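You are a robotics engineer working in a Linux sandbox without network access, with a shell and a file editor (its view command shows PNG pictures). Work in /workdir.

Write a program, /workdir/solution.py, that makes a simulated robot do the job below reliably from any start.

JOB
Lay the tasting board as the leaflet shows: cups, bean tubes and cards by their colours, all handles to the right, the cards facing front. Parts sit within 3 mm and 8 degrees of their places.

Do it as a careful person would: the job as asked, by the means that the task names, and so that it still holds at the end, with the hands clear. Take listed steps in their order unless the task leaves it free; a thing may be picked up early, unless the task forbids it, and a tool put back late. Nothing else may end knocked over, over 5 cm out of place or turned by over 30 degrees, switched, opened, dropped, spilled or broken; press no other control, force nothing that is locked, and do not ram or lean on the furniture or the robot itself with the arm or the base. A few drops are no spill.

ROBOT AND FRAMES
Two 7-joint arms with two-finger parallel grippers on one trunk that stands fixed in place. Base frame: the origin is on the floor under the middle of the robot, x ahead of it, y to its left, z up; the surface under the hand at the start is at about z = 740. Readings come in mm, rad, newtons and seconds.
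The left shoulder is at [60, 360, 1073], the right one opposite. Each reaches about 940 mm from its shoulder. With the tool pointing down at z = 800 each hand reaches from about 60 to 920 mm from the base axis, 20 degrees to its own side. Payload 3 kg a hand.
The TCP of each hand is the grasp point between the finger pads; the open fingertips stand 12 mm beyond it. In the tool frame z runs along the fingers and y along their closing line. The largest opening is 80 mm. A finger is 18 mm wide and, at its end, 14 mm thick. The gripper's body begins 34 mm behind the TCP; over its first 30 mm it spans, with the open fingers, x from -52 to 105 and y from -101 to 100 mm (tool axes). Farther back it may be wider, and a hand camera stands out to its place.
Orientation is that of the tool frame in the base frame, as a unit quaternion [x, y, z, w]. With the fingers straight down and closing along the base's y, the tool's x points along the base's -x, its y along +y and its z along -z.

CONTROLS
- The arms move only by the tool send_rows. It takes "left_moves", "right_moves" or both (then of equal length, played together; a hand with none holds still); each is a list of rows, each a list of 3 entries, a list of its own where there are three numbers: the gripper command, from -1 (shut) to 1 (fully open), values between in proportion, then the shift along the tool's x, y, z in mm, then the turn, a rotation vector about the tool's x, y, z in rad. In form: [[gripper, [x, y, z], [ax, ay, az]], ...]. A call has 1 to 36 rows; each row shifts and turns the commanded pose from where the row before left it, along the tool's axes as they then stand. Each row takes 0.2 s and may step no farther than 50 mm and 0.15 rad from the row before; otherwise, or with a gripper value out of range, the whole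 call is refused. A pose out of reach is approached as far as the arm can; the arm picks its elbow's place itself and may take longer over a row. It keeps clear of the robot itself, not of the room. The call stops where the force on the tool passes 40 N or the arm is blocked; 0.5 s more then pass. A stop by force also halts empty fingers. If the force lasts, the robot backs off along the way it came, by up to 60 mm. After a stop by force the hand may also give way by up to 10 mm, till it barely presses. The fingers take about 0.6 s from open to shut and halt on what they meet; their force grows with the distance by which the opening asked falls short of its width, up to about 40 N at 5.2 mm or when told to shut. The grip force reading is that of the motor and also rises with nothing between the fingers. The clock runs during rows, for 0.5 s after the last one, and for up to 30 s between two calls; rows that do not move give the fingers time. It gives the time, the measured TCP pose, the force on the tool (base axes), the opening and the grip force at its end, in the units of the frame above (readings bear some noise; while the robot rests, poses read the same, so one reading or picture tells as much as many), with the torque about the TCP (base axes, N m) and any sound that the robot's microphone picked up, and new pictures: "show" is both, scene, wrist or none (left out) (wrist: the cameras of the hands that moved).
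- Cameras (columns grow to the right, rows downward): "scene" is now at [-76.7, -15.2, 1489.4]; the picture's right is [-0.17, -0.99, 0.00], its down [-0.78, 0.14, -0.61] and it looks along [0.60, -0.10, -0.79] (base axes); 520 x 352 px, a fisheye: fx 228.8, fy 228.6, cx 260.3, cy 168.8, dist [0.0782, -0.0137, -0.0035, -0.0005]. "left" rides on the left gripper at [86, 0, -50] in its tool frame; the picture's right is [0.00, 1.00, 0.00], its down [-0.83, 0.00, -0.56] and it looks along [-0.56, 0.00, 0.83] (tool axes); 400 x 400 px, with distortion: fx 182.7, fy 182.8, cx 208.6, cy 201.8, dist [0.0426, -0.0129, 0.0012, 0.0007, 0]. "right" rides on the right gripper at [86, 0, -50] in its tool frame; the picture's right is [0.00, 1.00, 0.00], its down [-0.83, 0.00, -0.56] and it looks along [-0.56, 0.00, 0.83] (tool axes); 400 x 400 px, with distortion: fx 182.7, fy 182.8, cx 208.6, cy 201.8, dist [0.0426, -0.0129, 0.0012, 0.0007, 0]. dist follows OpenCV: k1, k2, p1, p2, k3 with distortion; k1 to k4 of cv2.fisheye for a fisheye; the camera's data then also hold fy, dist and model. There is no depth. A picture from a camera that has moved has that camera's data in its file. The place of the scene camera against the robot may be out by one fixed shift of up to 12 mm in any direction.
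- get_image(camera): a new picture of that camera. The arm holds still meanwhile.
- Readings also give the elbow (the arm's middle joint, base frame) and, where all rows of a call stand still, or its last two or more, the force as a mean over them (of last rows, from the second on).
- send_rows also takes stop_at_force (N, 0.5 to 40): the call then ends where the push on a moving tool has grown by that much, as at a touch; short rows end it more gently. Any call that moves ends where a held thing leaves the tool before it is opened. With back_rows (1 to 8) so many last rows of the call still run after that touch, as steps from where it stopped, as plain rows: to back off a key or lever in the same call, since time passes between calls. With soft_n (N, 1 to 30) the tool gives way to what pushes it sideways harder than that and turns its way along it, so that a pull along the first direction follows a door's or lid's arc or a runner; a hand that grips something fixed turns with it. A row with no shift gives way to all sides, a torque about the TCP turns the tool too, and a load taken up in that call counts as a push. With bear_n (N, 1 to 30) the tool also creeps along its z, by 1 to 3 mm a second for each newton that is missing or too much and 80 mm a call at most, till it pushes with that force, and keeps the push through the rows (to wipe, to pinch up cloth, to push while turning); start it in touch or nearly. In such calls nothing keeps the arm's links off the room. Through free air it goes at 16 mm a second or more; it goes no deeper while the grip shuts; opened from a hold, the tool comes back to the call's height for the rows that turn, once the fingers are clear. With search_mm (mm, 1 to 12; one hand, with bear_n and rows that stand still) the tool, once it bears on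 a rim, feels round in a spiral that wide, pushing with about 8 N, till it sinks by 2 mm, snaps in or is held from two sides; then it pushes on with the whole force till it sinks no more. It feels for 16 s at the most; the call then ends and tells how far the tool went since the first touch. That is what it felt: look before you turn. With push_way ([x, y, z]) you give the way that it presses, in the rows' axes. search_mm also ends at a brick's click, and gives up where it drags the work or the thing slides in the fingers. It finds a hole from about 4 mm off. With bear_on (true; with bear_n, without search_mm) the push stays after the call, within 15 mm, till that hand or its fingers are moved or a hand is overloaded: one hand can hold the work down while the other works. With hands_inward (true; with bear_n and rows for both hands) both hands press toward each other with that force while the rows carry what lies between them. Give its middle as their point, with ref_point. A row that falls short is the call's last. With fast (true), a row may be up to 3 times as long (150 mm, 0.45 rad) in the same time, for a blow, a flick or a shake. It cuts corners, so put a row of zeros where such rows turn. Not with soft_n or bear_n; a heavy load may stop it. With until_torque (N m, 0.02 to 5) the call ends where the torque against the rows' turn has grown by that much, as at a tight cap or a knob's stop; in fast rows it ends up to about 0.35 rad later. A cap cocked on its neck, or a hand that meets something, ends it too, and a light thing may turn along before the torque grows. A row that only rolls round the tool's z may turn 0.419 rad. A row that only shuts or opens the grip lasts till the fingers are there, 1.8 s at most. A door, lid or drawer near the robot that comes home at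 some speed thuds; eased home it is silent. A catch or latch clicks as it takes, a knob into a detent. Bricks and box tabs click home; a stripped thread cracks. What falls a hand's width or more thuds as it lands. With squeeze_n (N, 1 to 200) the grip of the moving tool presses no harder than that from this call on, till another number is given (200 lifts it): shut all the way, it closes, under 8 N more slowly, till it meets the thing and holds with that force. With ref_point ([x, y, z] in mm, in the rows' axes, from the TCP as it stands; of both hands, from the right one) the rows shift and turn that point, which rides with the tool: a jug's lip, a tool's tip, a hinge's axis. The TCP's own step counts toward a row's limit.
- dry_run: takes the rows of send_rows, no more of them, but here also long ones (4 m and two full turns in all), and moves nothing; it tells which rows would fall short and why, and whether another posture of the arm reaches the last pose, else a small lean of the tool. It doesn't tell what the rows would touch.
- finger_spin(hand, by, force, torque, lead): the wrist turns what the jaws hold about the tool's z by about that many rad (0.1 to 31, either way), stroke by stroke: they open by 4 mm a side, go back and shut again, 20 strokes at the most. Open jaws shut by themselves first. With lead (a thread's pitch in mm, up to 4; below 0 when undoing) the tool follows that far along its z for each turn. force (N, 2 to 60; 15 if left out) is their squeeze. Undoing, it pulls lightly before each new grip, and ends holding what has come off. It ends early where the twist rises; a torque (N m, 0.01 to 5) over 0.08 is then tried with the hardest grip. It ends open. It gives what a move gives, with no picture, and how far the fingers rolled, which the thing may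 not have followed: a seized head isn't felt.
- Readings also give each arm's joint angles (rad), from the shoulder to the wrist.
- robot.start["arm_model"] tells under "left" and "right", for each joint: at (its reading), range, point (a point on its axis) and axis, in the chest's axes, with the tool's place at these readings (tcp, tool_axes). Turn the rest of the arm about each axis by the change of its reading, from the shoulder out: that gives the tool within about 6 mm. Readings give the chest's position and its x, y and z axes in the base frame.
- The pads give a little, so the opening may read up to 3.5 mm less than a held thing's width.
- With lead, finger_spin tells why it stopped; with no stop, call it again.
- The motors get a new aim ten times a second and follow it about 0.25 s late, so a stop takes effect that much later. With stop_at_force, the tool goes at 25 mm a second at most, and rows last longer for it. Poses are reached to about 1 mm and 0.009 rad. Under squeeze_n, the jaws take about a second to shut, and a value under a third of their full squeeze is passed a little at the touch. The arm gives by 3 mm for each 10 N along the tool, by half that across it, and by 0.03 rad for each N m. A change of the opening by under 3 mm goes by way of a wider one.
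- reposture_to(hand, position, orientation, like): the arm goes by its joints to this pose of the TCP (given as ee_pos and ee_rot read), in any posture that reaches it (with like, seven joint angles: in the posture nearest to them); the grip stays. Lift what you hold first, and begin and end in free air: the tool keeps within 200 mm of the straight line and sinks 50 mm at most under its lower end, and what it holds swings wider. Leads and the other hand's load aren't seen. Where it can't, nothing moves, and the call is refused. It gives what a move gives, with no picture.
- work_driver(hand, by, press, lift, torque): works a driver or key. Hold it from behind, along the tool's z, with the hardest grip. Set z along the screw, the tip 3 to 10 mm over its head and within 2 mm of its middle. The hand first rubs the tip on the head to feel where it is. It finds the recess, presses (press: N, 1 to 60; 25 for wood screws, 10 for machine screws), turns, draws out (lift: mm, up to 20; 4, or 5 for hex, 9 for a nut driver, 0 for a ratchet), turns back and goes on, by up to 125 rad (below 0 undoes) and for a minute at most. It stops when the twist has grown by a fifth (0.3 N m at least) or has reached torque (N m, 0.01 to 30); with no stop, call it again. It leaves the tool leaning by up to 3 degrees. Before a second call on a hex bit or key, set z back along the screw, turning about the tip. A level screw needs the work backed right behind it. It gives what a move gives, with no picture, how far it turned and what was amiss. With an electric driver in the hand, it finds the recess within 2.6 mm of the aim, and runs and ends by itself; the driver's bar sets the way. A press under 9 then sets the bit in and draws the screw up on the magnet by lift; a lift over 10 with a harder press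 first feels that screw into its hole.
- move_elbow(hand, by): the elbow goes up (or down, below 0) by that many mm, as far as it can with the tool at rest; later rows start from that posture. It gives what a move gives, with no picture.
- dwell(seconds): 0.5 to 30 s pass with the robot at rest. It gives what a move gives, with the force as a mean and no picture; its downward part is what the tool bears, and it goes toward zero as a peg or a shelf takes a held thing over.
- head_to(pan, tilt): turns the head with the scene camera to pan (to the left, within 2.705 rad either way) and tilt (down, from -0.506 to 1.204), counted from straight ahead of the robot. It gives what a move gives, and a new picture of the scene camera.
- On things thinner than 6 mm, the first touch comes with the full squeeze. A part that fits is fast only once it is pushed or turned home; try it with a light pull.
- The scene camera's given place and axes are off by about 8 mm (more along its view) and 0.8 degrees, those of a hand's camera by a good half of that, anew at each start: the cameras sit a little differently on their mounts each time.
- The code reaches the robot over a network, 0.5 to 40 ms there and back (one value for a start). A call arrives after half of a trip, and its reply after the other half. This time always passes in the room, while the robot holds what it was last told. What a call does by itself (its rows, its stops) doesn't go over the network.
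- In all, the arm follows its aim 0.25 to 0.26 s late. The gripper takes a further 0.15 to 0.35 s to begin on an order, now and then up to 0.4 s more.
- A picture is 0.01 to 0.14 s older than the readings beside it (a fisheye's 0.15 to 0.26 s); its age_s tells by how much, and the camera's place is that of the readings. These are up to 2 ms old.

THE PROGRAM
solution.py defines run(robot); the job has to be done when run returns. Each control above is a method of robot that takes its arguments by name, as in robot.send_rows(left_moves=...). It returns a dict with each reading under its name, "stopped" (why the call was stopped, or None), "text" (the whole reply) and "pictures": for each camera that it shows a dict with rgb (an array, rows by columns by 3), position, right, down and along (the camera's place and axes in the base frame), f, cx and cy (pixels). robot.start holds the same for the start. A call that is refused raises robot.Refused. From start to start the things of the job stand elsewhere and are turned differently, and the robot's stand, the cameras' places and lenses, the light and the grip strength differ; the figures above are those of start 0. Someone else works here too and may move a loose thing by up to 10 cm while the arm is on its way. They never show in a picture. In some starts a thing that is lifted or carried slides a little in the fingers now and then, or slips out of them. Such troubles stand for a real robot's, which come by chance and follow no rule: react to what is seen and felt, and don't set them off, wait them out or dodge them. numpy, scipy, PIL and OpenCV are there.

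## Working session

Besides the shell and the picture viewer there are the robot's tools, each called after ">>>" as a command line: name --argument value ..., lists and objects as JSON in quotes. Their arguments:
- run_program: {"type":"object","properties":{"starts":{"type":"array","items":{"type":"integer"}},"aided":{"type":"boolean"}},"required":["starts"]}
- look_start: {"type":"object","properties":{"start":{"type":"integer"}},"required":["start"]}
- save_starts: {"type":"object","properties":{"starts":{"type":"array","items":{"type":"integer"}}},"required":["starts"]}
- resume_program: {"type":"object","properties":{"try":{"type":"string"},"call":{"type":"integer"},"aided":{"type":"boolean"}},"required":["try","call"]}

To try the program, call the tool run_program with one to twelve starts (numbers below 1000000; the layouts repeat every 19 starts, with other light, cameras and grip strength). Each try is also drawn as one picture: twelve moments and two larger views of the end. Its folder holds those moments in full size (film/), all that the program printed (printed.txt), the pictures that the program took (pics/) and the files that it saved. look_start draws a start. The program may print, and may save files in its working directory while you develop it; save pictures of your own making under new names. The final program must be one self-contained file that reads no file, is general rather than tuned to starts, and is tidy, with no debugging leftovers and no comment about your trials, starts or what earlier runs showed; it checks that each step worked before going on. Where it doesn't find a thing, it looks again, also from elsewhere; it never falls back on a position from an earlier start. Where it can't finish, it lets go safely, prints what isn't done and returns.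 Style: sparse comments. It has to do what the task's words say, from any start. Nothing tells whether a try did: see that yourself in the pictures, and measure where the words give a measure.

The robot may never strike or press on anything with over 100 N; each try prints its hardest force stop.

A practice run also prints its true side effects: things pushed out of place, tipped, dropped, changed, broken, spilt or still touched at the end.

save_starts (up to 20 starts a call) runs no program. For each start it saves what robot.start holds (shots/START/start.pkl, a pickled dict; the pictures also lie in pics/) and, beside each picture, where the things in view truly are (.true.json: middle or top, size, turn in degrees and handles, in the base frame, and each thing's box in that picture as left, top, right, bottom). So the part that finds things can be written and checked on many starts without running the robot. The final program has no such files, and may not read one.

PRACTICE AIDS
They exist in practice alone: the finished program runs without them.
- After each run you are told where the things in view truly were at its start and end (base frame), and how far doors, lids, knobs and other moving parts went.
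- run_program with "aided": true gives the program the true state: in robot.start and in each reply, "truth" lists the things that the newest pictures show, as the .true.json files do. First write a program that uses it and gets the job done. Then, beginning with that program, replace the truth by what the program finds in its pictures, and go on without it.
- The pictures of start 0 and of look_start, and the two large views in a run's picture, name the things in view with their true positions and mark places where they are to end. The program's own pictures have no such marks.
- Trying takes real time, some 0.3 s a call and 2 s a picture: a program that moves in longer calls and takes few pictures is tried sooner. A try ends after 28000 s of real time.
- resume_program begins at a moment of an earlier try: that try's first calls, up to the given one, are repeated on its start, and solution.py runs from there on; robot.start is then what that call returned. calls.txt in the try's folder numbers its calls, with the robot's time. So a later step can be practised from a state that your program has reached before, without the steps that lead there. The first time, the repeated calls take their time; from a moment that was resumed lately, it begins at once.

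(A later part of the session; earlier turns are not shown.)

```bash
cd /workdir; cat src/h_job.py
```

```text
# ---------------------------------------------------------------- the job

# Viewpoints for the left hand, mirrored for the right one: ahead of and beside the board's middle, height, yaw, pitch.
CALIBRATION_VIEWS = ((-20, 0, 260, 0, -25), (-20, 0, 240, 60, -15), (-20, 0, 240, -120, -15), (-20, 0, 220, -30, 12),
                     (-20, 60, 200, 0, -25))
SURVEY_VIEWS = ((-140, 70, -22), (-140, 220, -22), (0, 280, -22), (150, 250, -22), (160, 390, -22), (270, 330, -6),
                (280, 420, -6), (270, 510, -6), (150, 530, -22), (0, 540, -22), (0, 410, -22), (-140, 370, -22),
                (-140, 510, -22))   # ahead, beside and pitch
SEARCHES = ((50, 25), (-35, -25))   # offset and yaw of further surveys
BOARD_VIEWS = np.array([[-170, 70, 0], [-170, -80, 0], [-20, -80, 0], [-20, 70, 0], [150, 70, 0], [150, -80, 0]])
# The distance and angle within which a part counts as seated.
SEATED = {kind: (2.4, 6.0) for kind in ORDER} | {"card": (2.6, 7.7), "spoon": (1.9, 4.0)}
UPRIGHT = (2.6, 3.5)
PROBES = [(0, 0), (0, 0), (0, 1), (0, -1), (1.2, 0), (-1.2, 0), (1.2, 1.5), (-1.2, -1.5), (1.2, -1.5), (-1.2, 1.5),
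          (0, 2.5), (0, -2.5), (2.8, 0), (-2.8, 0)]


@dataclass
class Place:
    kind: str
    column: str
    tries: int = 0
    searches: int = 0

    def takes(self, part):
        return part.kind == self.kind and part.colour in (None, self.column)

    def has_hope(self):
        return self.tries < 18 and self.searches <= len(SEARCHES)

    def rank(self):
        """Within a step of the leaflet, a place that gives trouble waits for the others."""
        return ORDER.index(self.kind), self.tries // 4


class Job:
    def __init__(self, robot):
        self.places = [Place(kind, column) for kind in ORDER for column in (["blue"] if kind == "dish" else COLUMNS)]
        self.arms = [Arm(robot, name) for name in SIDE]
        self.scene = Scene()
        self.planner = Planner(self.scene, self.arms)

    # ------------------------------------------------------------ moving and looking

    def make_room(self, arm):
        for other in self.arms:
            if other is not arm and gap(other.aim, other.home) > 30:
                self.travel(other, other.home)

    def travel(self, arm, goal):
        if goal is not arm.home:
            self.make_room(arm)
        for leg in self.planner.route(arm, goal):
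            arm.raise_elbow()
            arm.run(leg)

    def pictures(self, arm, viewpoints):
        views = []
        for viewpoint in viewpoints:
            viewpoint[1, 3] = np.clip(viewpoint[1, 3], *(self.scene.ends + (170, -170)))
            try:
                self.travel(arm, viewpoint)
            except Trouble as why:
                print(why)
            views.append(arm.look())
        return views

    def look_round(self, centre, height, spread):
        arm = min(self.arms, key=lambda a: norm(a.shoulder[:2] - centre[:2]))
        targets = np.r_[ring(spread, 0, 4), [[0, 0, 0]]] + (centre[0] + 10, centre[1], self.scene.table)
        return self.pictures(arm, [arm.viewpoint(target, height, 0, -24) for target in targets])

    def look_over_table(self, offset=0.0, yaw=0.0):
        x, y = self.scene.board[:2, 3]
        return [view for arm in self.arms for view in self.pictures(arm, [
            arm.viewpoint((x + ahead + offset, y + (aside + offset) * arm.side, self.scene.table), 245, yaw * arm.side, pitch)
            for ahead, aside, pitch in SURVEY_VIEWS])]

    def spot_board(self):
        for x, y in ((560, 30), (560, -250), (560, 300), (400, 0), (720, 0)):
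            arm = self.arms[y < 0]
            views = self.pictures(arm, [arm.viewpoint((x, y, self.scene.table), 420, 0, -14)])
            board, contrast = guess_board(views, self.scene.table + BOARD_THICK)
            if contrast > 0.095:
                yield board

    def find_board(self):
        """Locates the board and, with it as the gauge, the hands' cameras; returns the pictures of it."""
        for rough in self.spot_board():
            views = [view for arm in self.arms for view in self.pictures(arm, [
                arm.viewpoint(rough[:3, 3] + (ahead, aside * arm.side, 0), height, yaw * arm.side, pitch)
                for ahead, aside, height, yaw, pitch in CALIBRATION_VIEWS])]
            rough = guess_board(views, rough[2, 3])[0]
            for half_turn in (180, 0):
                for arm in self.arms:
                    arm.mount = np.eye(4)
                board, share = fit_board(views, rough @ turn(z=half_turn), self.arms)
                if share > 0.75:
                    self.scene.board = board
                    for view in views:
                        if view.arm.white is None:
                            view.arm.white = colour_cast([v for v in views if v.arm is view.arm], board)
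                        view.mask_fingers()
                    return views
        raise Trouble("the board was not found")

    def inspect(self):
        """Measures the board and what is on it anew."""
        scene = self.scene
        for rough in itertools.chain([scene.board], self.spot_board()):
            targets = apply(rough, BOARD_VIEWS) + (20, 0, 0)
            views = [view for arm in self.arms for view in self.pictures(arm, [
                arm.viewpoint(target, 230, 0, -24) for target in targets if (target[1] > 0) == (arm.side > 0)])]
            guess = guess_board(views, rough[2, 3])[0]
            board, share = best_of(fit_board(views, T) for T in (rough, guess, guess @ turn(z=180)))
            if share > 0.55 or share > 0.35 and gap(board, guess) < 8:
                scene.move_board(board)
                return self.take_stock(views, scene.over_board(FLOOR_PLAN, 60))
        raise Trouble("the board was lost from sight")

    def survey(self):
        scene = self.scene
        views = self.find_board()
        behind = shift(scene.board[0, 3] + 170, scene.board[1, 3], scene.table + 7) @ turn(z=-90)
        leaflet, value = find_leaflet(views, behind)
        if value < 0.3:
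            views += self.look_round(behind[:3, 3], 420, 120)
            leaflet, value = find_leaflet(views, behind)
        if value < 0.3:
            raise Trouble("the leaflet, which stands in the hands' way, was not found")
        scene.fixtures = apply(leaflet, LEAFLET_SURFACE)
        views += self.look_over_table()
        scene.map_table(views, leaflet)
        self.take_stock(views, scene.open)

    def take_stock(self, views, region):
        """Measures the parts that are known in the region, and searches it for those that are missing.

        A doubtful find counts only if the whole table shows nothing better.
        """
        scene = self.scene
        for part in scene.known():
            if scene.is_phantom(part.kind, part.pose):
                part.last_seen, part.pose = part.points(), None
            elif region[cells(part.centre())] and len(best_views(views, part.centre(), 3)) == 3:
                pose, match = scene.measure(part, part.pose, views)
                needed = np.interp(deviation(part.kind, pose, part.pose)[0], (3, 3.1, 12), (FAINT_MATCH, FAIR_MATCH, CLEAR_MATCH))
                part.last_seen, part.pose = part.points(), pose if match > needed else None
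        missing = [part for part in scene.parts if part.pose is None]
        for _, group in itertools.groupby(missing, str):
            group, doubtful = list(group), []
            for pose, match in scene.search(group[0], views, region, len(group))[:len(group) + 3]:
                if group and match < CLEAR_MATCH:
                    closer = self.look_round((pose @ middle(group[0].kind))[:3, 3], 190, 55)
                    pose, match = scene.measure(group[0], pose, closer)
                if group and match >= CLEAR_MATCH:
                    group.pop().pose = pose
                elif match > FAIR_MATCH and region is scene.open:
                    doubtful.append((match, pose))
            for part, (_, pose) in zip(group, sorted(doubtful, key=lambda result: -result[0])):
                part.pose = pose

    def review(self, centre):
        self.take_stock(self.look_round(centre, 250, 85), norm(FLOOR_PLAN[..., :2] - centre[:2]) < 190)

    def sight(self, arm, part, needed, tolerance):
        """Checks in a new picture that the part is where it is thought to be, and trims its pose."""
        spread = (3, 3, 0, 0, 0, spin_spread(part.kind, part.pose, 2))
        seen, match = fit(part, part.pose, [arm.look()], spread, hidden=self.scene.hidden(part.kind, part.pose), prior=0.02)
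        distance, angle = deviation(part.kind, seen, part.pose)
        if match < needed or match > FAIR_MATCH and (distance > tolerance or angle > 2.5 * tolerance):
            raise Trouble(f"the {part} may not be where it should be")
        part.pose = blend(part.pose, seen, np.clip((match - 0.5) / 1.1, 0, 0.8))

    # ------------------------------------------------------------ carrying one part

    def check_grip(self, arm, grasp):
        if not max(grasp.width - 9, 0.4 * grasp.width) < arm.width() < grasp.width + 5:
            arm.load.pose, arm.load = arm.pose() @ arm.held, None
            raise EmptyHand(f"the {arm.name} hand holds nothing")

    def take(self, part, plan):
        arm, grasp, trust = plan.arm, plan.grasp, part.trust
        self.travel(arm, shift(z=70) @ part.pose @ grasp.tool)
        arm.raise_elbow()
        self.sight(arm, part, FAIR_MATCH / trust, 3 * trust)
        tool = part.pose @ grasp.tool
        arm.opening = plan.take_opening
        arm.move(shift(z=max(part.points()[:, 2].max() - tool[2, 3] + 24, 25)) @ tool, step=25)
        arm.settle(tool)
        if not arm.feel_down(tool[2, 3] - (1.8 if is_face_down(part.kind, part.pose) else 0.6)):
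            arm.settle(tool, 1.0)
        if arm.pose()[2, 3] - tool[2, 3] > max(grasp.beyond - 2, 3):
            self.planner.blocked.append(tool)
            raise Trouble(f"something is in the way at the {part}")
        self.sight(arm, part, 0.7 * FAINT_MATCH / trust ** 2, 3.5 * trust)
        arm.set_fingers(0)
        held = inv(arm.pose()) @ part.pose
        arm.load, arm.held, arm.gravity = part, shift(y=-apply(held, grasp.contact[None])[0, 1]) @ held, -tool[2, :3]
        try:
            self.check_grip(arm, grasp)
        except EmptyHand:
            self.planner.shunned[arm].append(tool)
            self.scene.doubt(part)
            raise
        self.scene.vacate(part.kind, part.pose)
        arm.move(shift(z=22) @ arm.aim, step=8)

    def follow_seat(self, view, goal):
        """The goal on the board as this picture shows it."""
        board, share = fit_board([view], self.scene.board, reaches=(6, 4, 2))
        seen = board @ inv(self.scene.board) @ goal
        if share < 0.2 or gap(seen, goal) > 3:
            raise SeatMissed(f"the board may not be where the {view.arm.name} hand expects it")
        return blend(goal, seen, 0.7) if share > 0.45 else goal

    def put(self, plan, goal):
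        """Takes the load to the goal and lowers it there, trying again nearby while it catches on a rim."""
        arm, part, scene = plan.arm, plan.arm.load, self.scene
        on_board = scene.over_board(goal[:3, 3])
        depth = max(scene.hidden(part.kind, goal) + 3, 0)
        self.travel(arm, goal @ inv(arm.held))
        for count, probe in enumerate(PROBES):
            self.check_grip(arm, plan.grasp)
            if count % 4 < 2:
                view = arm.look()
                arm.held = fit_load(part, arm.held, view, unit(np.linspace(arm.gravity, -view.tool[2, :3], 3)))
                if on_board and not count:
                    goal = self.follow_seat(view, goal)
            tool = shift(*turn(z=heading(goal))[:2, :2] @ probe) @ goal @ inv(arm.held)
            arm.move(shift(z=max(arm.aim[2, 3] - tool[2, 3], depth + 8)) @ tool, step=8)
            if not arm.feel_down(tool[2, 3] + depth + 3.5, force=8, step=5):
                arm.settle(tool, 0.4)
                arm.feel_down(tool[2, 3] - 3, force=5, step=2)
            self.check_grip(arm, plan.grasp)
            if arm.pose()[2, 3] - tool[2, 3] < max(depth - 8, 4 if depth > 5 else 9):
                if part.kind == "spoon":
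                    arm.follow([shift(z=0.8) @ arm.aim])
                    arm.settle(tool, 0.3)
                return goal
            arm.move(shift(z=12) @ arm.aim, step=8)
        raise SeatMissed(f"the {part} does not go down")

    def let_go(self, arm, opening):
        arm.load = None
        arm.set_fingers(opening)
        arm.move(shift(z=25) @ arm.aim, step=8)
        arm.move(shift(z=45) @ arm.aim, step=25)
        arm.set_fingers(FULL_OPENING)

    def carry(self, part, plan):
        arm, origin = plan.arm, part.pose
        try:
            self.take(part, plan)
            goal = self.put(plan, plan.goal)
            part.pose, part.trust = goal @ inv(plan.goal) @ plan.rest, 1.0
            if lean(inv(goal) @ part.pose) > 45:
                return self.topple(part, plan)
            self.let_go(arm, plan.put_opening)
            self.sight(arm, part, FAIR_MATCH, SEATED[part.kind][0])
        except Trouble:
            self.back_off(plan, origin)
            self.review(part.centre())
            part.trust = 1.6 * part.trust if part.pose is not None and gap(part.pose, origin) < 2.5 else 1.0
            raise

    def topple(self, part, plan):
        """Lets a spoon that stands on its tip swivel in a light grip until it falls face up."""
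        arm = plan.arm
        try:
            arm.follow(list(part.pose @ shift(*SWIVEL.T) @ inv(part.pose) @ arm.aim), squeeze_n=8)
            self.let_go(arm, plan.put_opening)
        finally:
            arm.follow([arm.aim], squeeze_n=200)
        self.review(part.centre())

    def slide(self, part, goal):
        """Draws a flat part that cannot be gripped along under the shut fingertips."""
        arm, tool = self.planner.press(part, goal)
        self.travel(arm, shift(z=70) @ tool)
        arm.set_fingers(0)
        try:
            arm.move(shift(z=14) @ tool, step=20)
            arm.settle(tool)
            arm.feel_down(tool[2, 3] - 4, step=2)
            if abs(arm.pose()[2, 3] - tool[2, 3]) < 5:
                end = goal @ inv(part.pose) @ arm.pose()
                end[2, 3] = arm.aim[2, 3]
                arm.follow(paced(arm.unwound(arm.aim, end), max(gap(goal, part.pose) / 15, 1)), bear_n=4)
                arm.settle(end, 0.4, bear_n=4)
                part.pose = goal
            else:
                self.planner.blocked.append(tool)
        finally:
            self.let_go(arm, 0)
        self.review(part.centre())

    def back_off(self, plan, origin):
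        """Frees the hand after a failed step; a part that it still holds goes back where it came from."""
        arm, part = plan.arm, plan.arm.load
        try:
            if part is not None:
                self.check_grip(arm, plan.grasp)
                self.planner.shunned[arm].append(plan.goal @ plan.grasp.tool)
                self.put(plan, origin)
        except Trouble as why:
            print(why)
            if arm.load is not None:
                arm.feel_down(arm.pose()[2, 3] + self.scene.table - lowest(part.kind, arm.pose() @ arm.held) - 5)
        if arm.load is not None:
            part.pose = arm.pose() @ arm.held
        if arm.opening < FULL_OPENING:
            self.let_go(arm, max(arm.opening, plan.put_opening))

    # ------------------------------------------------------------ laying the board

    def is_seated(self, part, column, limits=None):
        return all(np.less(deviation(part.kind, part.pose, self.scene.seat(part.kind, column)), limits or SEATED[part.kind]))

    def candidates(self, place):
        """The parts that may go to this place, nearest first; one that is already near it is the only one."""
        seat = self.scene.seat(place.kind, place.column)
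        free = [part for part in self.scene.known() if place.takes(part) and not any(
            other is not place and other.takes(part) and self.is_seated(part, other.column, (15, 180)) for other in self.places)]
        free.sort(key=lambda part: gap(part.pose, seat))
        return free[:1] if free and gap(free[0].pose, seat) < 60 else free

    def feasible(self, part, propose):
        """The first proposed plan that the arm can follow, or None."""
        for _ in range(8):
            plan = propose(part)
            if plan is None:
                break
            take, put = part.pose @ plan.grasp.tool, plan.goal @ plan.grasp.tool
            way = shift(z=70) @ take, take, shift(z=40) @ take, shift(z=40) @ put, put, shift(z=70) @ put
            self.make_room(plan.arm)
            if plan.arm.can_reach(*way):
                return plan
            self.planner.shunned[plan.arm].append(put if plan.arm.can_reach(*way[:3]) else take)
        return None

    def choose(self, parts, seat):
        """The first of the parts that can go straight to the seat, else the first that can get there at all."""
        for with_halts, part in itertools.product((False, True)[len(parts) == 1:], parts):
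            plan = self.feasible(part, partial(self.planner.plan, seat=seat, with_halts=with_halts))
            if plan is not None and (with_halts or plan.cost < 9):
                return part, plan
        return parts[0], None

    def dig_out(self, part):
        """Sets aside the parts that keep the hand from this one, and then the part itself."""
        self.scene.holders.clear()
        for _ in range(5):
            other = (self.planner.blockers(part) + [part])[0]
            plan = self.feasible(other, self.planner.aside)
            if plan is None:
                self.scene.doubt(part)
                self.review(part.centre())
                raise Trouble(f"no way was found to move the {other}")
            try:
                self.carry(other, plan)
            except Trouble as why:
                print(why)
            if part.pose is None or other is part and gap(part.pose, plan.goal) < 60:
                return

    def advance(self, place):
        """Takes one step towards filling the place."""
        scene, seat = self.scene, self.scene.seat(place.kind, place.column)
        parts = self.candidates(place)
        if not parts:
            place.searches += 1
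            if place.searches <= len(SEARCHES):
                self.take_stock(self.look_over_table(*SEARCHES[place.searches - 1]), scene.open)
            return
        part = parts[0]
        is_in_groove = part.kind == "spoon" and self.is_seated(part, place.column, (7, 9)) and part.points()[:, 2].max() < seat[2, 3] + 7.5
        if is_in_groove and self.planner.press(part, seat):
            return self.slide(part, seat)
        part, plan = self.choose(parts, seat)
        if plan is not None:
            return self.carry(part, plan)
        place.tries += 3
        goal = self.planner.open_ground(part)
        return self.dig_out(part) if goal is None else self.slide(part, goal)

    def unfinished(self, limits=None):
        return [place for place in self.places if not any(
            place.takes(part) and self.is_seated(part, place.column, limits) for part in self.scene.known())]

    def next_place(self):
        """A card that leans in its slot is barely in place, so it is set again before the next step begins."""
        places = self.unfinished()
        if not any(place.tries for place in self.places if place.kind != "card"):
            places += [place for place in self.unfinished(UPRIGHT) if 0 < place.tries < 4]
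        return min(filter(Place.has_hope, places), key=Place.rank, default=None)

    def work(self):
        for arm in self.arms:
            self.travel(arm, arm.home)
        self.survey()
        for _ in range(3):
            for place in self.places:
                place.tries = place.searches = 0
            self.scene.missed.clear()
            while place := self.next_place():
                place.tries += 1
                try:
                    self.advance(place)
                except Trouble as why:
                    print(why)
                    if isinstance(why, SeatMissed):
                        self.inspect()
            self.inspect()
            if not self.unfinished():
                break

    def finish(self):
        for arm in self.arms:
            try:
                self.travel(arm, arm.home)
            except Trouble as why:
                print(why)
        left = [f"{place.kind} of the {place.column} column" for place in self.unfinished((3, 8))]
        print("Not done: " + ", ".join(left) if left else "The board is laid.")


def run(robot):
    job = Job(robot)
    try:
        job.work()
    except (Trouble, robot.Refused) as why:
        print("Gave up:", why)
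    job.finish()
```

```bash
cd /workdir; cat exp/hooks.py exp/drop.py dev.py pre.py; ls runs | tail -20; ls exp
```

```text
# ======== development hooks
import pickle, time, sys, traceback
LOG = []; TXT = open('trace.txt', 'w'); T0 = time.time(); JOB = []; COUNT = []; LIMIT = 6000
def note(*a):
    TXT.write(' '.join(str(np.round(x, 1).tolist() if isinstance(x, (np.ndarray, float, np.floating)) else x) for x in a) + '\n'); TXT.flush()
def print(*a):
    note('!!', *a); COUNT.append(1)
    if len(COUNT) > 30 or time.time() - T0 > LIMIT: raise SystemError('dev guard')
    if len(COUNT) < 4 or str(a[0])[:3] in ('The', 'Not', 'Gav'): sys.stdout.write(' '.join(map(str, a))[:110] + '\n')
def _look(self):
    r = self.robot.get_image(camera=self.name); f = sys._getframe(1); tag = f.f_code.co_name
    if tag in ('sight', 'pictures'):
        f = f.f_back; tag = f.f_code.co_name
    LOG.append(dict(tag=tag, hand=self.name, pic=r['pictures'][self.name], truth=r.get('truth'), tool=self.pose(), width=self.width(), held=self.held, load=self.load and (self.load.kind, self.load.colour),
                    parts=[(p.kind, p.colour, p.pose) for p in JOB[0].scene.parts], board=JOB[0].scene.board, clock=self.reply['clock']))
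    return View(r['pictures'][self.name], self)
Arm.look = _look
def _wrap(owner, name, after=None, before=None):
    old = getattr(owner, name) if owner else globals()[name]
    def new(*a, **k):
        state = before(*a, **k) if before else None
        r = old(*a, **k)
        if after: after(r, state, *a, **k)
        return r
    setattr(owner, name, new) if owner else globals().__setitem__(name, new)
def _fit(r, _, part, pose, views, *a, **k):
    if sys._getframe(2).f_code.co_name == 'sight': note('   sight', len(LOG) - 1, str(part), 'm', int(r[1] * 100), 'd', np.array(deviation(part.kind, r[0], pose)))
    FITS.append(r[1])
FITS = []
_wrap(None, 'fit', _fit)
_wrap(Job, '__init__', lambda r, s, self, robot: JOB.append(self))
_wrap(Job, 'find_board', lambda r, s, self: (LOG.append(dict(tag='board', board=self.scene.board, mounts={a.name: a.mount for a in self.arms}, white={a.name: a.white for a in self.arms})), note('board', self.scene.board[:3, 3], heading(self.scene.board))))
_wrap(Scene, 'map_table', lambda r, s, self, v, l: LOG.append(dict(tag='map', maps=(self.fixtures, self.inside.astype(np.float16), self.bare, self.open), ends=self.ends)))
_wrap(Scene, 'search', lambda r, t, self, part, *a: note('  search', str(part), [(int(m * 100), *T[:3, 3].round().astype(int).tolist(), int(lean(T))) for T, m in r], int(time.time() - t), 's'), lambda *a: time.time())
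_wrap(Scene, 'measure', lambda r, s, self, part, pose, views: sys._getframe(2).f_code.co_name == 'take_stock' and note('  measure', len(LOG) - 1, str(part), int(r[1] * 100), r[0][:3, 3], 'd', np.array(deviation(part.kind, r[0], pose))))
_wrap(Job, 'dig_out', None, lambda self, part: note('== DIG', str(part), [str(o) for o in self.planner.blockers(part)]))
_wrap(Job, 'feasible', lambda p, t, self, part, propose: p and note('== plan', p.arm.robot.n, str(part), p.arm.name, 'contact', p.grasp.contact, 'tilt', 180 - lean(part.pose @ p.grasp.tool), 180 - lean(p.goal @ p.grasp.tool), 'cost', p.cost, 'seat' if min(gap(p.goal, self.scene.seat(part.kind, c)) for c in COLUMNS) < 8 else 'HALT', p.rest[:3, 3], lean(p.rest), 'shun', sum(map(len, self.planner.shunned.values())), 'took', time.time() - t, 'real', int(time.time() - T0)), lambda *a: time.time())
def _load(r, _, part, held, view, downs):
    note('   load', len(LOG) - 1, 'm', [int(m * 100) for m in FITS], 'd', (r - held)[:3, 3], norm(rotvec(inv(held) @ r)), 'w', view.width)
_wrap(None, 'fit_load', _load, lambda *a: FITS.clear())
_wrap(None, 'fit_board', lambda r, s, views, board, *a, **k: note('   board fit', len(views), int(r[1] * 100), (r[0] - board)[:2, 3]))
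_wrap(Arm, 'feel_down', lambda r, s, self, h, **k: note('   down', self.pose()[2, 3] - h, (self.pose() - sys._getframe(2).f_locals.get('tool', self.pose()))[:2, 3], 'stop' if r else ''))
def _elbow(r, clock, self):
    if self.reply['clock'] != clock: note('   elbow', self.name, np.array(self.reply[self.name + '_elbow']), (self.pose() - self.aim)[:3, 3])
_wrap(Arm, 'raise_elbow', _elbow, lambda self: self.reply['clock'])
def _ran(r, s, self, poses):
    if gap(self.pose(), self.aim) > 2.5: note('   off', self.name, (self.pose() - self.aim)[:3, 3], rotvec(self.pose() @ inv(self.aim)))
_wrap(Arm, 'run', _ran)
_wrap(Job, 'slide', None, lambda self, part, seat: note('== nudge', str(part), part.pose[:3, 3], (inv(seat) @ part.pose)[:3, 3], heading(inv(seat) @ part.pose)))
ELB = []
class Spy:
    def __init__(s, robot): s.r = robot; s.n = 0; s.so = None
    def __getattr__(s, name):
        f = getattr(s.r, name)
        if name in ('start', 'Refused'): return f
        def g(**k):
            r = f(**k); s.n += 1
            if name == 'send_rows':
                a = 'left' if 'left_moves' in k else 'right'; e = np.array(r[a + '_elbow']); arm = JOB[0].arms[a == 'right']; T = shift(*r[a + '_ee_pos']); T[:3, :3] = Rotation.from_quat(r[a + '_ee_rot']).as_matrix()
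                ELB.append((s.n, a, len(k[a + '_moves']), arm.load is not None, arm.pose(), T, np.array(arm.reply[a + '_elbow']), e, arm.reply[a + '_joint angles'], r[a + '_joint angles']))
                if abs(e[1]) > 520 and len(k[a + '_moves']) > 6 or 'blocked' in (r['stopped'] or '') or 'out of reach' in r['text']: note('!!ELBOW', s.n, a, e, T[:3, 3], arm.twist(T), r[a + '_joint angles'], r['stopped'], 'out of reach' in r['text'])
            lines = r.get('text', '').split('\n'); so = [t for t in lines if t.startswith('stops so far')]
            if so and so != s.so:
                s.so = so; note('!!FORCE', s.n, name, sys._getframe(2).f_code.co_name, sys._getframe(3).f_code.co_name, so, r.get('stopped'), [(r[a + '_ee_pos'], r[a + '_force']) for a in SIDE])
            return r
        return g
_run = run
def run(robot):
    LOG.append(dict(tag='start', truth=robot.start.get('truth')))
    try: _run(Spy(robot))
    except SystemError: sys.stdout.write('dev guard')
    except Exception: note(traceback.format_exc()); raise
    finally:
        import resource; note('real', int(time.time() - T0), 'rss', resource.getrusage(resource.RUSAGE_SELF).ru_maxrss // 1024, len(LOG)); pickle.dump(LOG, open('log.pkl', 'wb')); pickle.dump(ELB, open('elb.pkl', 'wb'))

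# drops the load now and then
RNG=[]; DROPS=[]; CHANCE=dict(card=.16,tube=.16,glass=.12,dish=.2,cup=.16,spoon=.3)
_travel=Job.travel
def travel(self,arm,goal):
    if not RNG: RNG.append(np.random.default_rng(int(abs(arm.pose()[:3,3].sum())*1000)))
    rng=RNG[0]
    if arm.load is None or len(DROPS)>=3 or str(arm.load) in DROPS[-1:] or rng.random()>CHANCE[arm.load.kind]: return _travel(self,arm,goal)
    self.make_room(arm); arm.raise_elbow(); rows=sum(self.planner.route(arm,goal),[]); k=int(rng.integers(0,len(rows)))
    rows=rows[:k+1]; arm.run(rows); DROPS.append(str(arm.load))
    note('!!DROP',str(arm.load),len(LOG),(arm.pose()@arm.held)[:3,3])
    arm.opening=min(arm.width()+8,80); arm.follow([arm.aim]*5); arm.set_fingers(0); raise Trouble('dropped')
Job.travel=travel
_wrap(Job,'review',lambda r,s,self,c: note('REVIEWED',[(t['name'],t['centre'],t['yaw'],t['tilt']) for t in LOG[-1]['truth'] or [] if norm(np.array(t['centre'])-c)<130 and t['tilt']>8]))
_wrap(Job,'topple',lambda r,s,self,part,plan: note('TOPPLED',[(t['centre'],t['yaw'],t['tilt']) for t in LOG[-1]['truth'] if 'spoon' in t['name']]))
import pickle,time,sys,glob
import numpy as np
from lm import lmont
import clean as S
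from clean import *
class FakeArm(Arm):
    def __init__(s,name):
        s.name=name; s.side=1 if name=='left' else -1; s.mount=np.eye(4); s.l=None; s.white=0; s.shoulder=np.array([60,360.*s.side,1073.]); s.home=tool_pose((340,400*s.side,1330)); s.aim=s.home; s.opening=80
    def pose(s): return s.l['tool']
    def width(s): return s.l['width']
    def can_reach(s,*t): return True
def truth_parts(truth):
    out=[]
    for t in truth or []:
        w=t['name'].split(); kind={'pot':'dish'}.get(w[-1],w[-1])
        if kind not in HEIGHT: continue
        T=shift(*t['centre'])@turn(z=t['yaw'])@shift(-9.5 if kind=='cup' else 0,0,-HEIGHT[kind]/2)
        p=Part(kind,w[0] if w[0] in COLUMNS else None,T); p.tilt=t['tilt']; out.append(p)
    return out
def load(run):
    L=pickle.load(open(f'runs/{run}/log.pkl','rb'))
    arms={n:FakeArm(n) for n in('left','right')}
    b=[l for l in L if l['tag']=='board'][0]
    for n in arms: arms[n].mount=b['mounts'][n]
    for l in L:
        if 'pic' in l:
            a=arms[l['hand']]; a.l=l; l['view']=View(l['pic'],a)
    base=[l for l in L if l['tag'] in('cal','survey')]
    board=b['board']
    if run<'013': board,q=fit_board([l['view'] for l in base],board,list(arms.values()),reaches=(3,2))
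    for n,a in arms.items(): a.white=colour_cast([l['view'] for l in L if l['tag']=='cal' and l['hand']==n],board)
    parts=[]
    for l in base:
        for n in truth_parts(l['truth']):
            if not any(o.kind==n.kind and gap(o.pose,n.pose)<5 for o in parts): parts.append(n)
    return L,arms,board,[l['view'] for l in base],parts
def say(*a):
    print(*[np.round(x,1).tolist() if isinstance(x,(np.ndarray,float,np.floating)) else x for x in a],flush=True)
OLD=['009_start0','011_start1','011_start2','011_start5','011_start13']
NEW=['013_start%d'%k for k in (3,4,6,7,8,9,10,12,15,17)]
def show(v,E,pose,size=400,pad=1.25):
    M=inv(v.camera)@pose; eye=-M[:3,:3].T@M[:3,3]
    l,r=((E[:,k:k+3]*(eye-E[:,:3])).sum(1)>0 for k in(6,9)); e=E[(l^r)|(l&(E[:,12]==1))|(E[:,12]==2)]
    a,b=(v.project(apply(pose,e[:,:3]+s*e[:,3:6])) for s in(-.2,.2)); ok=(np.abs(a-200)<230).all(1); a,b=a[ok],b[ok]
    c=(a.min(0)+a.max(0))/2; k=size/(np.ptp(a,axis=0).max()*pad+6)
    im=cv2.warpAffine(v.rgb,np.array([[k,0,size/2-k*c[0]],[0,k,size/2-k*c[1]]]),(size,size),flags=cv2.INTER_CUBIC); im=np.clip(im*220/np.percentile(im,98),0,255).astype(np.uint8)
    for p,q in zip(a,b): cv2.line(im,*[tuple((((x-c)*k+size/2)*16).astype(int).tolist()) for x in(p,q)],(255,0,255),1,cv2.LINE_AA,4)
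    return im
def hload(run):
    L=pickle.load(open(f'runs/{run}/log.pkl','rb'))
    arms={n:FakeArm(n) for n in('left','right')}
    b=[l for l in L if l['tag']=='board'][0]
    for n in arms: arms[n].mount=b['mounts'][n]; arms[n].white=b['white'][n]
    class Lz(dict):
        def __missing__(l,k):
            a=arms[l['hand']]; a.l=l; l['view']=View(l['pic'],a); return l['view']
    L=[Lz(l) for l in L]
    sc=Scene(); sc.board=b['board']
    for l in L:
        if l['tag']=='map': sc.fixtures,sc.inside,sc.bare,sc.open=l['maps']; sc.inside=sc.inside.astype(float); sc.ends=l.get('ends',sc.ends)
    return L,arms,sc
def tr(l,word):
    return [(t['name'],t['centre'],t['yaw'],t['tilt']) for t in l['truth'] or [] if word in t['name']]
def close(path='close.pkl'):
    C=pickle.load(open(path,'rb'))
    class Lz(dict):
        def __missing__(c,k):
            a=FakeArm(c['hand']); a.mount=c['mount']; a.white=c['white']; a.l=c; return View(c['pic'],a)
    return [Lz(c) for c in C]
def spoons():
    for d in pickle.load(open('spoons.pkl','rb')):
        vs=[]
        for c in d['views']:
            a=FakeArm(c['hand']); a.mount=c['mount']; a.white=c['white']; a.l=c; vs.append(View(c['pic'],a))
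        t=d['t']; yield dict(d,views=vs,T=shift(*t[1])@turn(z=t[2])@shift(z=-2.6),down=t[3]>90)
# pre.py run,run,... [extra.py]: builds a dev solution that skips the survey, using the logged one of the same start
import sys,pickle,zlib,base64,subprocess,numpy as np
K={}
for run in sys.argv[1].split(','):
    L=pickle.load(open(f'runs/{run}/log.pkl','rb'))
    b=[l for l in L if l['tag']=='board'][0]; m=[l for l in L if l['tag']=='map'][0]; l=[l for l in L if l['tag']=='take'][0]
    K[run]=(b,m,l['parts'],l['board'],[t['centre'] for t in L[0]['truth']][:4])
blob=base64.b85encode(zlib.compress(pickle.dumps(K))).decode()
open('exp/_pre.py','w').write(f'''
import zlib,base64
def _survey(self):
    K=pickle.loads(zlib.decompress(base64.b85decode({blob!r})))
    now=np.array([t['centre'] for t in LOG[0]['truth']][:4])
    self.source=min(K,key=lambda k:np.abs(np.array(K[k][4])-now).sum()); b,m,parts,board,_=K[self.source]
    LOG.extend([b,m]); sc=self.scene; sc.board=board; sc.fixtures,sc.inside,sc.bare,sc.open=m['maps']; sc.inside=sc.inside.astype(float); sc.ends=m['ends']
    for a in self.arms: a.mount=b['mounts'][a.name]; a.white=b['white'][a.name]
    for p,(k,c,T) in zip(sc.parts,parts): p.pose=T
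    if hasattr(sc,'note_holders'): sc.note_holders()
    mischief(self)
def mischief(self): pass
Job.survey=_survey
''')
subprocess.run(['./mk.sh','exp/hooks.py','exp/_pre.py']+sys.argv[2:])
032_start44
032_start49
033_start45
033_start46
033_start47
033_start48
033_start50
033_start52
035_start54
035_start56
035_start58
035_start59
036_start69
036_start70
036_start72
036_start74
036_start76
036_start79
036_start84
036_start85
_pre.py
base.py
collect.py
drift.py
drop.py
dry.py
flip.py
flip2.py
hooks.py
m1.py
proto.py
vis0.py
```

```bash
cd /workdir; for r in runs/035_* runs/036_*; do echo "=== $r"; grep -E "^(!!DROP.*card|REVIEWED.*card|== plan.*card|!! .*card|  search.*card)" $r/trace.txt | grep -v ELBOW | cut -c1-260 | head -24; done
```

```text
=== runs/035_start54
  search red card [(108, 516, -222, 748, 0)] 11 s
  search green card [(139, 636, -218, 748, 0), (41, 349, 465, 748, 2)] 12 s
  search blue card [(101, 397, -225, 748, 0)] 8 s
== plan 81 red card left contact [0.0, 0.0, 56.0] tilt 0.4 0.0 cost 3.1 seat [642.4, 195.7, 749.8] 0.0 shun 0 took 2.5 real 840
== plan 110 green card right contact [0.0, 0.0, 56.0] tilt 0.2 0.0 cost 2.1 seat [642.2, 87.7, 749.8] 0.0 shun 0 took 2.9 real 883
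== plan 132 blue card right contact [0.0, 0.0, 56.0] tilt 0.2 0.0 cost 1.8 seat [642.0, -20.3, 749.8] 0.0 shun 0 took 0.6 real 922
=== runs/035_start56
  search red card [(137, 559, -218, 748, 0)] 5 s
  search green card [(132, 679, -219, 748, 0)] 10 s
  search blue card [(115, 439, -217, 748, 0)] 9 s
== plan 133 red card left contact [0.0, 0.0, 56.0] tilt 0.5 0.0 cost 3.0 seat [634.3, 190.5, 750.2] 0.0 shun 0 took 5.6 real 987
== plan 157 green card right contact [0.0, 0.0, 56.0] tilt 0.0 0.0 cost 2.1 seat [639.8, 82.6, 750.2] 0.0 shun 0 took 3.3 real 1030
!! the green card may not be where it should be
== plan 195 blue card right contact [0.0, 0.0, 56.0] tilt 15.1 15.0 cost 1.4 seat [645.2, -25.2, 750.2] 0.0 shun 0 took 4.0 real 1089
!!DROP blue card 80 [438.0, -217.8, 788.4]
  search blue card [(129, 439, -218, 748, 0)] 1 s
== plan 225 blue card right contact [0.0, 0.0, 56.0] tilt 14.7 15.0 cost 1.4 seat [645.2, -25.2, 750.2] 0.0 shun 0 took 1.8 real 1133
== plan 249 green card left contact [0.0, 0.0, 56.0] tilt 3.9 0.0 cost 0.0 seat [639.8, 82.6, 750.2] 0.0 shun 0 took 2.8 real 1167
=== runs/035_start58
  search red card [(123, 527, -260, 748, 0)] 13 s
  search green card [(144, 647, -259, 748, 0)] 12 s
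  search blue card [(126, 407, -262, 748, 0)] 598 s
== plan 81 red card right contact [0.0, 0.0, 56.0] tilt 15.3 15.0 cost 3.2 seat [639.2, 159.2, 749.9] 0.0 shun 0 took 0.4 real 850
!! the red card may not be where it should be
== plan 118 green card right contact [0.0, 0.0, 56.0] tilt 0.0 0.0 cost 2.0 seat [637.9, 51.2, 749.9] 0.0 shun 0 took 3.7 real 902
== plan 144 blue card right contact [0.0, 0.0, 56.0] tilt 0.6 0.0 cost 1.8 seat [636.6, -56.8, 749.9] 0.0 shun 0 took 0.7 real 946
== plan 174 red card left contact [0.0, 0.0, 56.0] tilt 5.1 0.0 cost 0.0 seat [639.2, 159.2, 749.9] 0.0 shun 0 took 3.6 real 997
!! the red card may not be where it should be
== plan 220 red card left contact [0.0, 0.0, 56.0] tilt 5.3 0.0 cost 0.0 seat [639.2, 159.2, 749.9] 0.0 shun 0 took 0.9 real 1063
!!DROP red card 70 [639.1, 159.7, 787.9]
  search red card [(87, 639, 158, 750, 0)] 1 s
=== runs/035_start59
  search red card [(132, 482, -322, 748, 0)] 2 s
  search green card [(107, 602, -314, 748, 0)] 7 s
  search blue card [(103, 361, -330, 748, 0)] 4 s
== plan 81 red card right contact [0.0, 0.0, 56.0] tilt 0.5 0.0 cost 2.6 seat [553.4, 91.6, 750.1] 0.0 shun 0 took 0.4 real 848
== plan 107 green card right contact [0.0, 0.0, 56.0] tilt 0.6 0.0 cost 1.9 seat [551.4, -16.4, 750.1] 0.0 shun 0 took 0.5 real 886
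== plan 137 blue card right contact [0.0, 0.0, 56.0] tilt 0.9 0.0 cost 2.7 seat [549.4, -124.3, 750.1] 0.0 shun 0 took 0.7 real 930
=== runs/036_start69
  search red card [(138, 528, -273, 748, 0)] 6 s
  search green card [(123, 648, -266, 748, 1), (38, 725, 571, 748, 3)] 15 s
  search blue card [(125, 407, -279, 748, 0)] 11 s
== plan 119 red card right contact [0.0, 0.0, 56.0] tilt 0.6 0.0 cost 2.7 seat [580.1, 147.2, 750.1] 0.0 shun 0 took 16.7 real 593
== plan 142 green card right contact [0.0, 0.0, 56.0] tilt 1.1 0.0 cost 2.1 seat [590.7, 39.7, 750.1] 0.0 shun 0 took 0.2 real 625
!!DROP green card 51 [640.9, -229.5, 788.1]
  search green card [(86, 638, -170, 740, 1), (42, 635, -152, 740, 0)] 1 s
REVIEWED [('green origin card', [637.0, -170.0, 770.0], 3.0, 90)]
== plan 173 green card right contact [0.0, 0.0, 56.0] tilt 1.2 0.0 cost 0.9 seat [590.7, 39.7, 750.1] 0.0 shun 0 took 1.0 real 655
REVIEWED [('green origin card', [592.0, 40.0, 785.0], 21.0, 90)]
!! the green card may not be where it should be
== plan 266 blue card right contact [0.0, 0.0, 56.0] tilt 0.4 0.0 cost 1.6 seat [601.4, -67.8, 750.1] 0.0 shun 0 took 3.3 real 740
== plan 717 green card left contact [0.0, 0.0, 56.0] tilt 1.0 0.0 cost 0.0 seat [590.7, 39.7, 750.1] 0.0 shun 2 took 5.0 real 1229
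!! the green card does not go down
  search green card [] 2 s
REVIEWED [('green origin card', [594.0, 45.0, 787.0], -66.0, 74)]
!! the green card does not go down
  search green card [] 5 s
  search green card [] 6 s
  search green card [] 5 s
  search green card [] 2 s
  search green card [] 6 s
  search green card [] 5 s
  search green card [] 2 s
=== runs/036_start70
  search red card [(122, 475, -164, 748, 0)] 17 s
  search green card [(146, 594, -169, 748, 0)] 15 s
  search blue card [(89, 354, -158, 748, 0)] 8 s
== plan 101 red card right contact [0.0, 0.0, 56.0] tilt 0.5 0.0 cost 1.7 seat [466.6, -26.7, 749.5] 0.0 shun 0 took 43.0 real 413
== plan 128 green card right contact [0.0, 0.0, 56.0] tilt 0.1 0.0 cost 2.4 seat [452.4, 80.3, 749.5] 0.0 shun 0 took 0.2 real 446
== plan 157 blue card left contact [0.0, 0.0, 56.0] tilt 14.0 15.0 cost 2.7 seat [438.1, 187.4, 749.5] 0.0 shun 0 took 5.2 real 481
=== runs/036_start72
  search red card [(125, 609, -362, 747, 0)] 16 s
  search green card [(109, 728, -362, 747, 0)] 17 s
  search blue card [(99, 488, -362, 748, 0)] 10 s
== plan 137 red card right contact [0.0, 0.0, 56.0] tilt 0.8 0.0 cost 1.8 seat [563.5, -236.5, 749.3] 0.0 shun 0 took 5.3 real 584
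== plan 170 green card right contact [0.0, 0.0, 56.0] tilt 0.1 0.0 cost 2.1 seat [546.5, -129.9, 749.3] 0.0 shun 0 took 0.2 real 619
== plan 205 blue card right contact [0.0, 0.0, 56.0] tilt 14.4 15.0 cost 1.9 seat [529.4, -23.3, 749.3] 0.0 shun 0 took 0.2 real 654
=== runs/036_start74
  search red card [(130, 586, -325, 748, 0)] 5 s
  search green card [(121, 705, -318, 748, 0)] 5 s
  search blue card [(104, 466, -331, 748, 0)] 3 s
== plan 99 red card right contact [0.0, 0.0, 56.0] tilt 15.7 15.0 cost 3.1 seat [687.2, 113.4, 750.1] 0.0 shun 0 took 46.4 real 395
!!DROP red card 42 [607.1, -251.0, 788.2]
  search red card [(147, 641, -258, 749, 89)] 27 s
REVIEWED [('red origin card', [643.0, -288.0, 749.0], -178.0, 90)]
REVIEWED [('red origin card', [647.0, -269.0, 747.0], -178.0, 79)]
== plan 154 green card right contact [0.0, 0.0, 56.0] tilt 0.6 0.0 cost 2.0 seat [694.9, 5.7, 750.1] 0.0 shun 0 took 1.3 real 531
== plan 174 blue card right contact [0.0, 0.0, 56.0] tilt 16.7 15.0 cost 1.6 seat [702.6, -102.1, 750.1] 0.0 shun 0 took 0.2 real 555
!! the blue card may not be where it should be
== plan 208 blue card right contact [0.0, 0.0, 56.0] tilt 5.4 0.0 cost 0.0 seat [702.6, -102.1, 750.1] 0.0 shun 0 took 0.6 real 589
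== plan 242 red card right contact [0.0, 0.0, 25.0] tilt 10.2 0.0 cost 3.7 HALT [626.6, -188.7, 765.1] 90.0 shun 0 took 0.2 real 617
== plan 269 red card right contact [0.0, 0.0, 56.0] tilt 30.0 60.0 cost 5.6 seat [687.2, 113.4, 750.1] 0.0 shun 0 took 0.2 real 642
REVIEWED [('red origin card', [628.0, -218.0, 765.0], -176.0, 90)]
!! the red card may not be where it should be
== plan 296 red card right contact [0.0, 0.0, 56.0] tilt 30.0 60.0 cost 5.6 seat [687.2, 113.4, 750.1] 0.0 shun 0 took 0.5 real 666
  search red card [(110, 649, 102, 765, 89), (89, 723, 71, 765, 89)] 4 s
REVIEWED [('red origin card', [678.0, 90.0, 765.0], -114.0, 90)]
== plan 331 red card left contact [0.0, 0.0, 33.0] tilt 0.0 0.0 cost 3.8 HALT [636.0, 134.8, 765.1] 90.0 shun 0 took 2.1 real 710
== plan 358 red card left contact [0.0, 0.0, 56.0] tilt 30.0 60.0 cost 4.7 seat [687.2, 113.4, 750.1] 0.0 shun 0 took 0.2 real 736
!! the red card may not be where it should be
=== runs/036_start76
  search red card [(130, 591, -315, 748, 0)] 13 s
  search green card [(123, 710, -316, 748, 0)] 17 s
  search blue card [(112, 470, -315, 748, 0)] 11 s
== plan 140 red card right contact [0.0, 0.0, 56.0] tilt 0.7 0.0 cost 2.5 seat [672.3, 85.4, 749.9] 0.0 shun 0 took 3.0 real 585
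== plan 163 green card right contact [0.0, 0.0, 56.0] tilt 0.0 0.0 cost 1.8 seat [673.7, -22.6, 749.9] 0.0 shun 0 took 0.2 real 612
!!DROP green card 61 [680.6, -81.2, 789.1]
  search green card [] 2 s
  search green card [] 6 s
  search green card [] 10 s
== plan 316 blue card right contact [0.0, 0.0, 52.0] tilt 15.0 15.0 cost 8.7 seat [675.1, -130.6, 749.9] 0.0 shun 0 took 4.7 real 775
  search green card [(39, 701, -78, 740, 6)] 2 s
!! the blue card may not be where it should be
  search green card [] 1 s
  search green card [] 1 s
  search green card [] 1 s
  search green card [(38, 709, 505, 740, 2)] 1 s
  search green card [(41, 708, 505, 740, 4)] 2 s
  search green card [(38, 709, 505, 740, 3)] 2 s
  search green card [(41, 709, 506, 740, 2)] 1 s
  search green card [(40, 708, 505, 740, 3)] 2 s
  search green card [(42, 708, 504, 740, 4)] 3 s
  search green card [(40, 709, 505, 740, 3)] 3 s
  search green card [(38, 417, 446, 740, 0)] 2 s
  search green card [(41, 417, 446, 740, 1)] 6 s
=== runs/036_start79
  search red card [(139, 576, -170, 748, 0)] 16 s
  search green card [(127, 695, -163, 748, 0)] 15 s
  search blue card [(116, 456, -177, 748, 0)] 14 s
== plan 102 red card left contact [0.0, 0.0, 56.0] tilt 0.0 0.0 cost 2.8 seat [680.0, 243.7, 750.4] 0.0 shun 0 took 40.8 real 418
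== plan 127 green card right contact [0.0, 0.0, 56.0] tilt 0.2 0.0 cost 3.2 seat [675.1, 135.8, 750.4] 0.0 shun 0 took 2.7 real 451
!! the green card may not be where it should be
== plan 172 blue card right contact [0.0, 0.0, 56.0] tilt 15.0 15.0 cost 1.6 seat [670.2, 27.9, 750.4] 0.0 shun 0 took 3.7 real 497
!!DROP blue card 55 [617.8, -33.0, 788.1]
  search blue card [] 2 s
  search blue card [] 2 s
  search blue card [] 2 s
  search blue card [(133, 570, -16, 772, 82)] 3 s
REVIEWED [('blue origin card', [595.0, -34.0, 774.0], -122.0, 99)]
REVIEWED [('blue origin card', [596.0, -35.0, 773.0], -126.0, 97)]
REVIEWED [('blue origin card', [595.0, -36.0, 773.0], -126.0, 97)]
REVIEWED [('blue origin card', [596.0, -35.0, 774.0], -128.0, 96)]
REVIEWED [('blue origin card', [597.0, -35.0, 773.0], -128.0, 96)]
REVIEWED [('blue origin card', [602.0, -40.0, 771.0], -130.0, 95)]
REVIEWED [('blue origin card', [606.0, -43.0, 769.0], -131.0, 94)]
REVIEWED [('blue origin card', [615.0, -61.0, 765.0], -128.0, 90)]
REVIEWED [('blue origin card', [631.0, -58.0, 765.0], -127.0, 90)]
REVIEWED [('blue origin card', [647.0, -55.0, 765.0], -127.0, 90)]
REVIEWED [('blue origin card', [663.0, -51.0, 765.0], -127.0, 90)]
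REVIEWED [('blue origin card', [680.0, -48.0, 765.0], -127.0, 90)]
=== runs/036_start84
  search red card [(129, 491, -316, 748, 0)] 6 s
  search green card [(108, 610, -316, 748, 0)] 10 s
  search blue card [(98, 370, -316, 748, 0)] 8 s
== plan 138 red card right contact [0.0, 0.0, 56.0] tilt 0.6 0.0 cost 2.5 seat [576.6, 80.0, 750.2] 0.0 shun 0 took 6.9 real 609
!!DROP red card 57 [561.7, 24.5, 866.0]
  search red card [] 3 s
  search red card [] 2 s
  search red card [] 3 s
== plan 355 green card right contact [0.0, 0.0, 56.0] tilt 30.4 30.0 cost 2.8 seat [576.6, -28.0, 750.2] 0.0 shun 0 took 4.4 real 874
!!DROP green card 141 [609.0, -315.9, 789.6]
  search red card [] 1 s
  search green card [(117, 610, -317, 748, 0)] 1 s
== plan 385 green card right contact [0.0, 0.0, 56.0] tilt 30.6 30.0 cost 2.8 seat [576.6, -28.0, 750.2] 0.0 shun 0 took 1.5 real 904
== plan 413 blue card right contact [0.0, 0.0, 56.0] tilt 0.7 0.0 cost 2.4 seat [576.6, -136.0, 750.2] 0.0 shun 0 took 0.2 real 934
!!DROP blue card 152 [559.5, -148.4, 865.1]
  search red card [] 2 s
  search blue card [(165, 557, -149, 765, 89)] 4 s
== plan 442 blue card right contact [0.0, 0.0, 25.0] tilt 0.0 0.0 cost 3.7 HALT [429.6, -217.0, 765.2] 90.0 shun 0 took 2.4 real 967
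  search red card [] 2 s
REVIEWED [('blue origin card', [525.0, -148.0, 765.0], -91.0, 90)]
  search red card [] 3 s
== plan 502 blue card right contact [0.0, 0.0, 33.0] tilt 0.0 0.0 cost 4.4 HALT [429.6, -217.0, 765.2] 90.0 shun 1 took 2.7 real 1030
  search red card [] 1 s
REVIEWED [('blue origin card', [448.0, -245.0, 765.0], -180.0, 90)]
=== runs/036_start85
  search red card [(116, 492, -266, 748, 0)] 4 s
  search green card [(114, 610, -266, 748, 0)] 7 s
  search blue card [(107, 370, -266, 748, 1)] 10 s
== plan 119 red card right contact [0.0, 0.0, 56.0] tilt 0.8 0.0 cost 2.6 seat [564.2, 128.9, 750.2] 0.0 shun 0 took 10.9 real 581
== plan 139 green card right contact [0.0, 0.0, 56.0] tilt 0.5 0.0 cost 1.9 seat [563.7, 20.9, 750.2] 0.0 shun 0 took 0.1 real 606
== plan 162 blue card right contact [0.0, 0.0, 56.0] tilt 1.1 0.0 cost 2.1 seat [563.3, -87.1, 750.2] 0.0 shun 0 took 0.2 real 629
```

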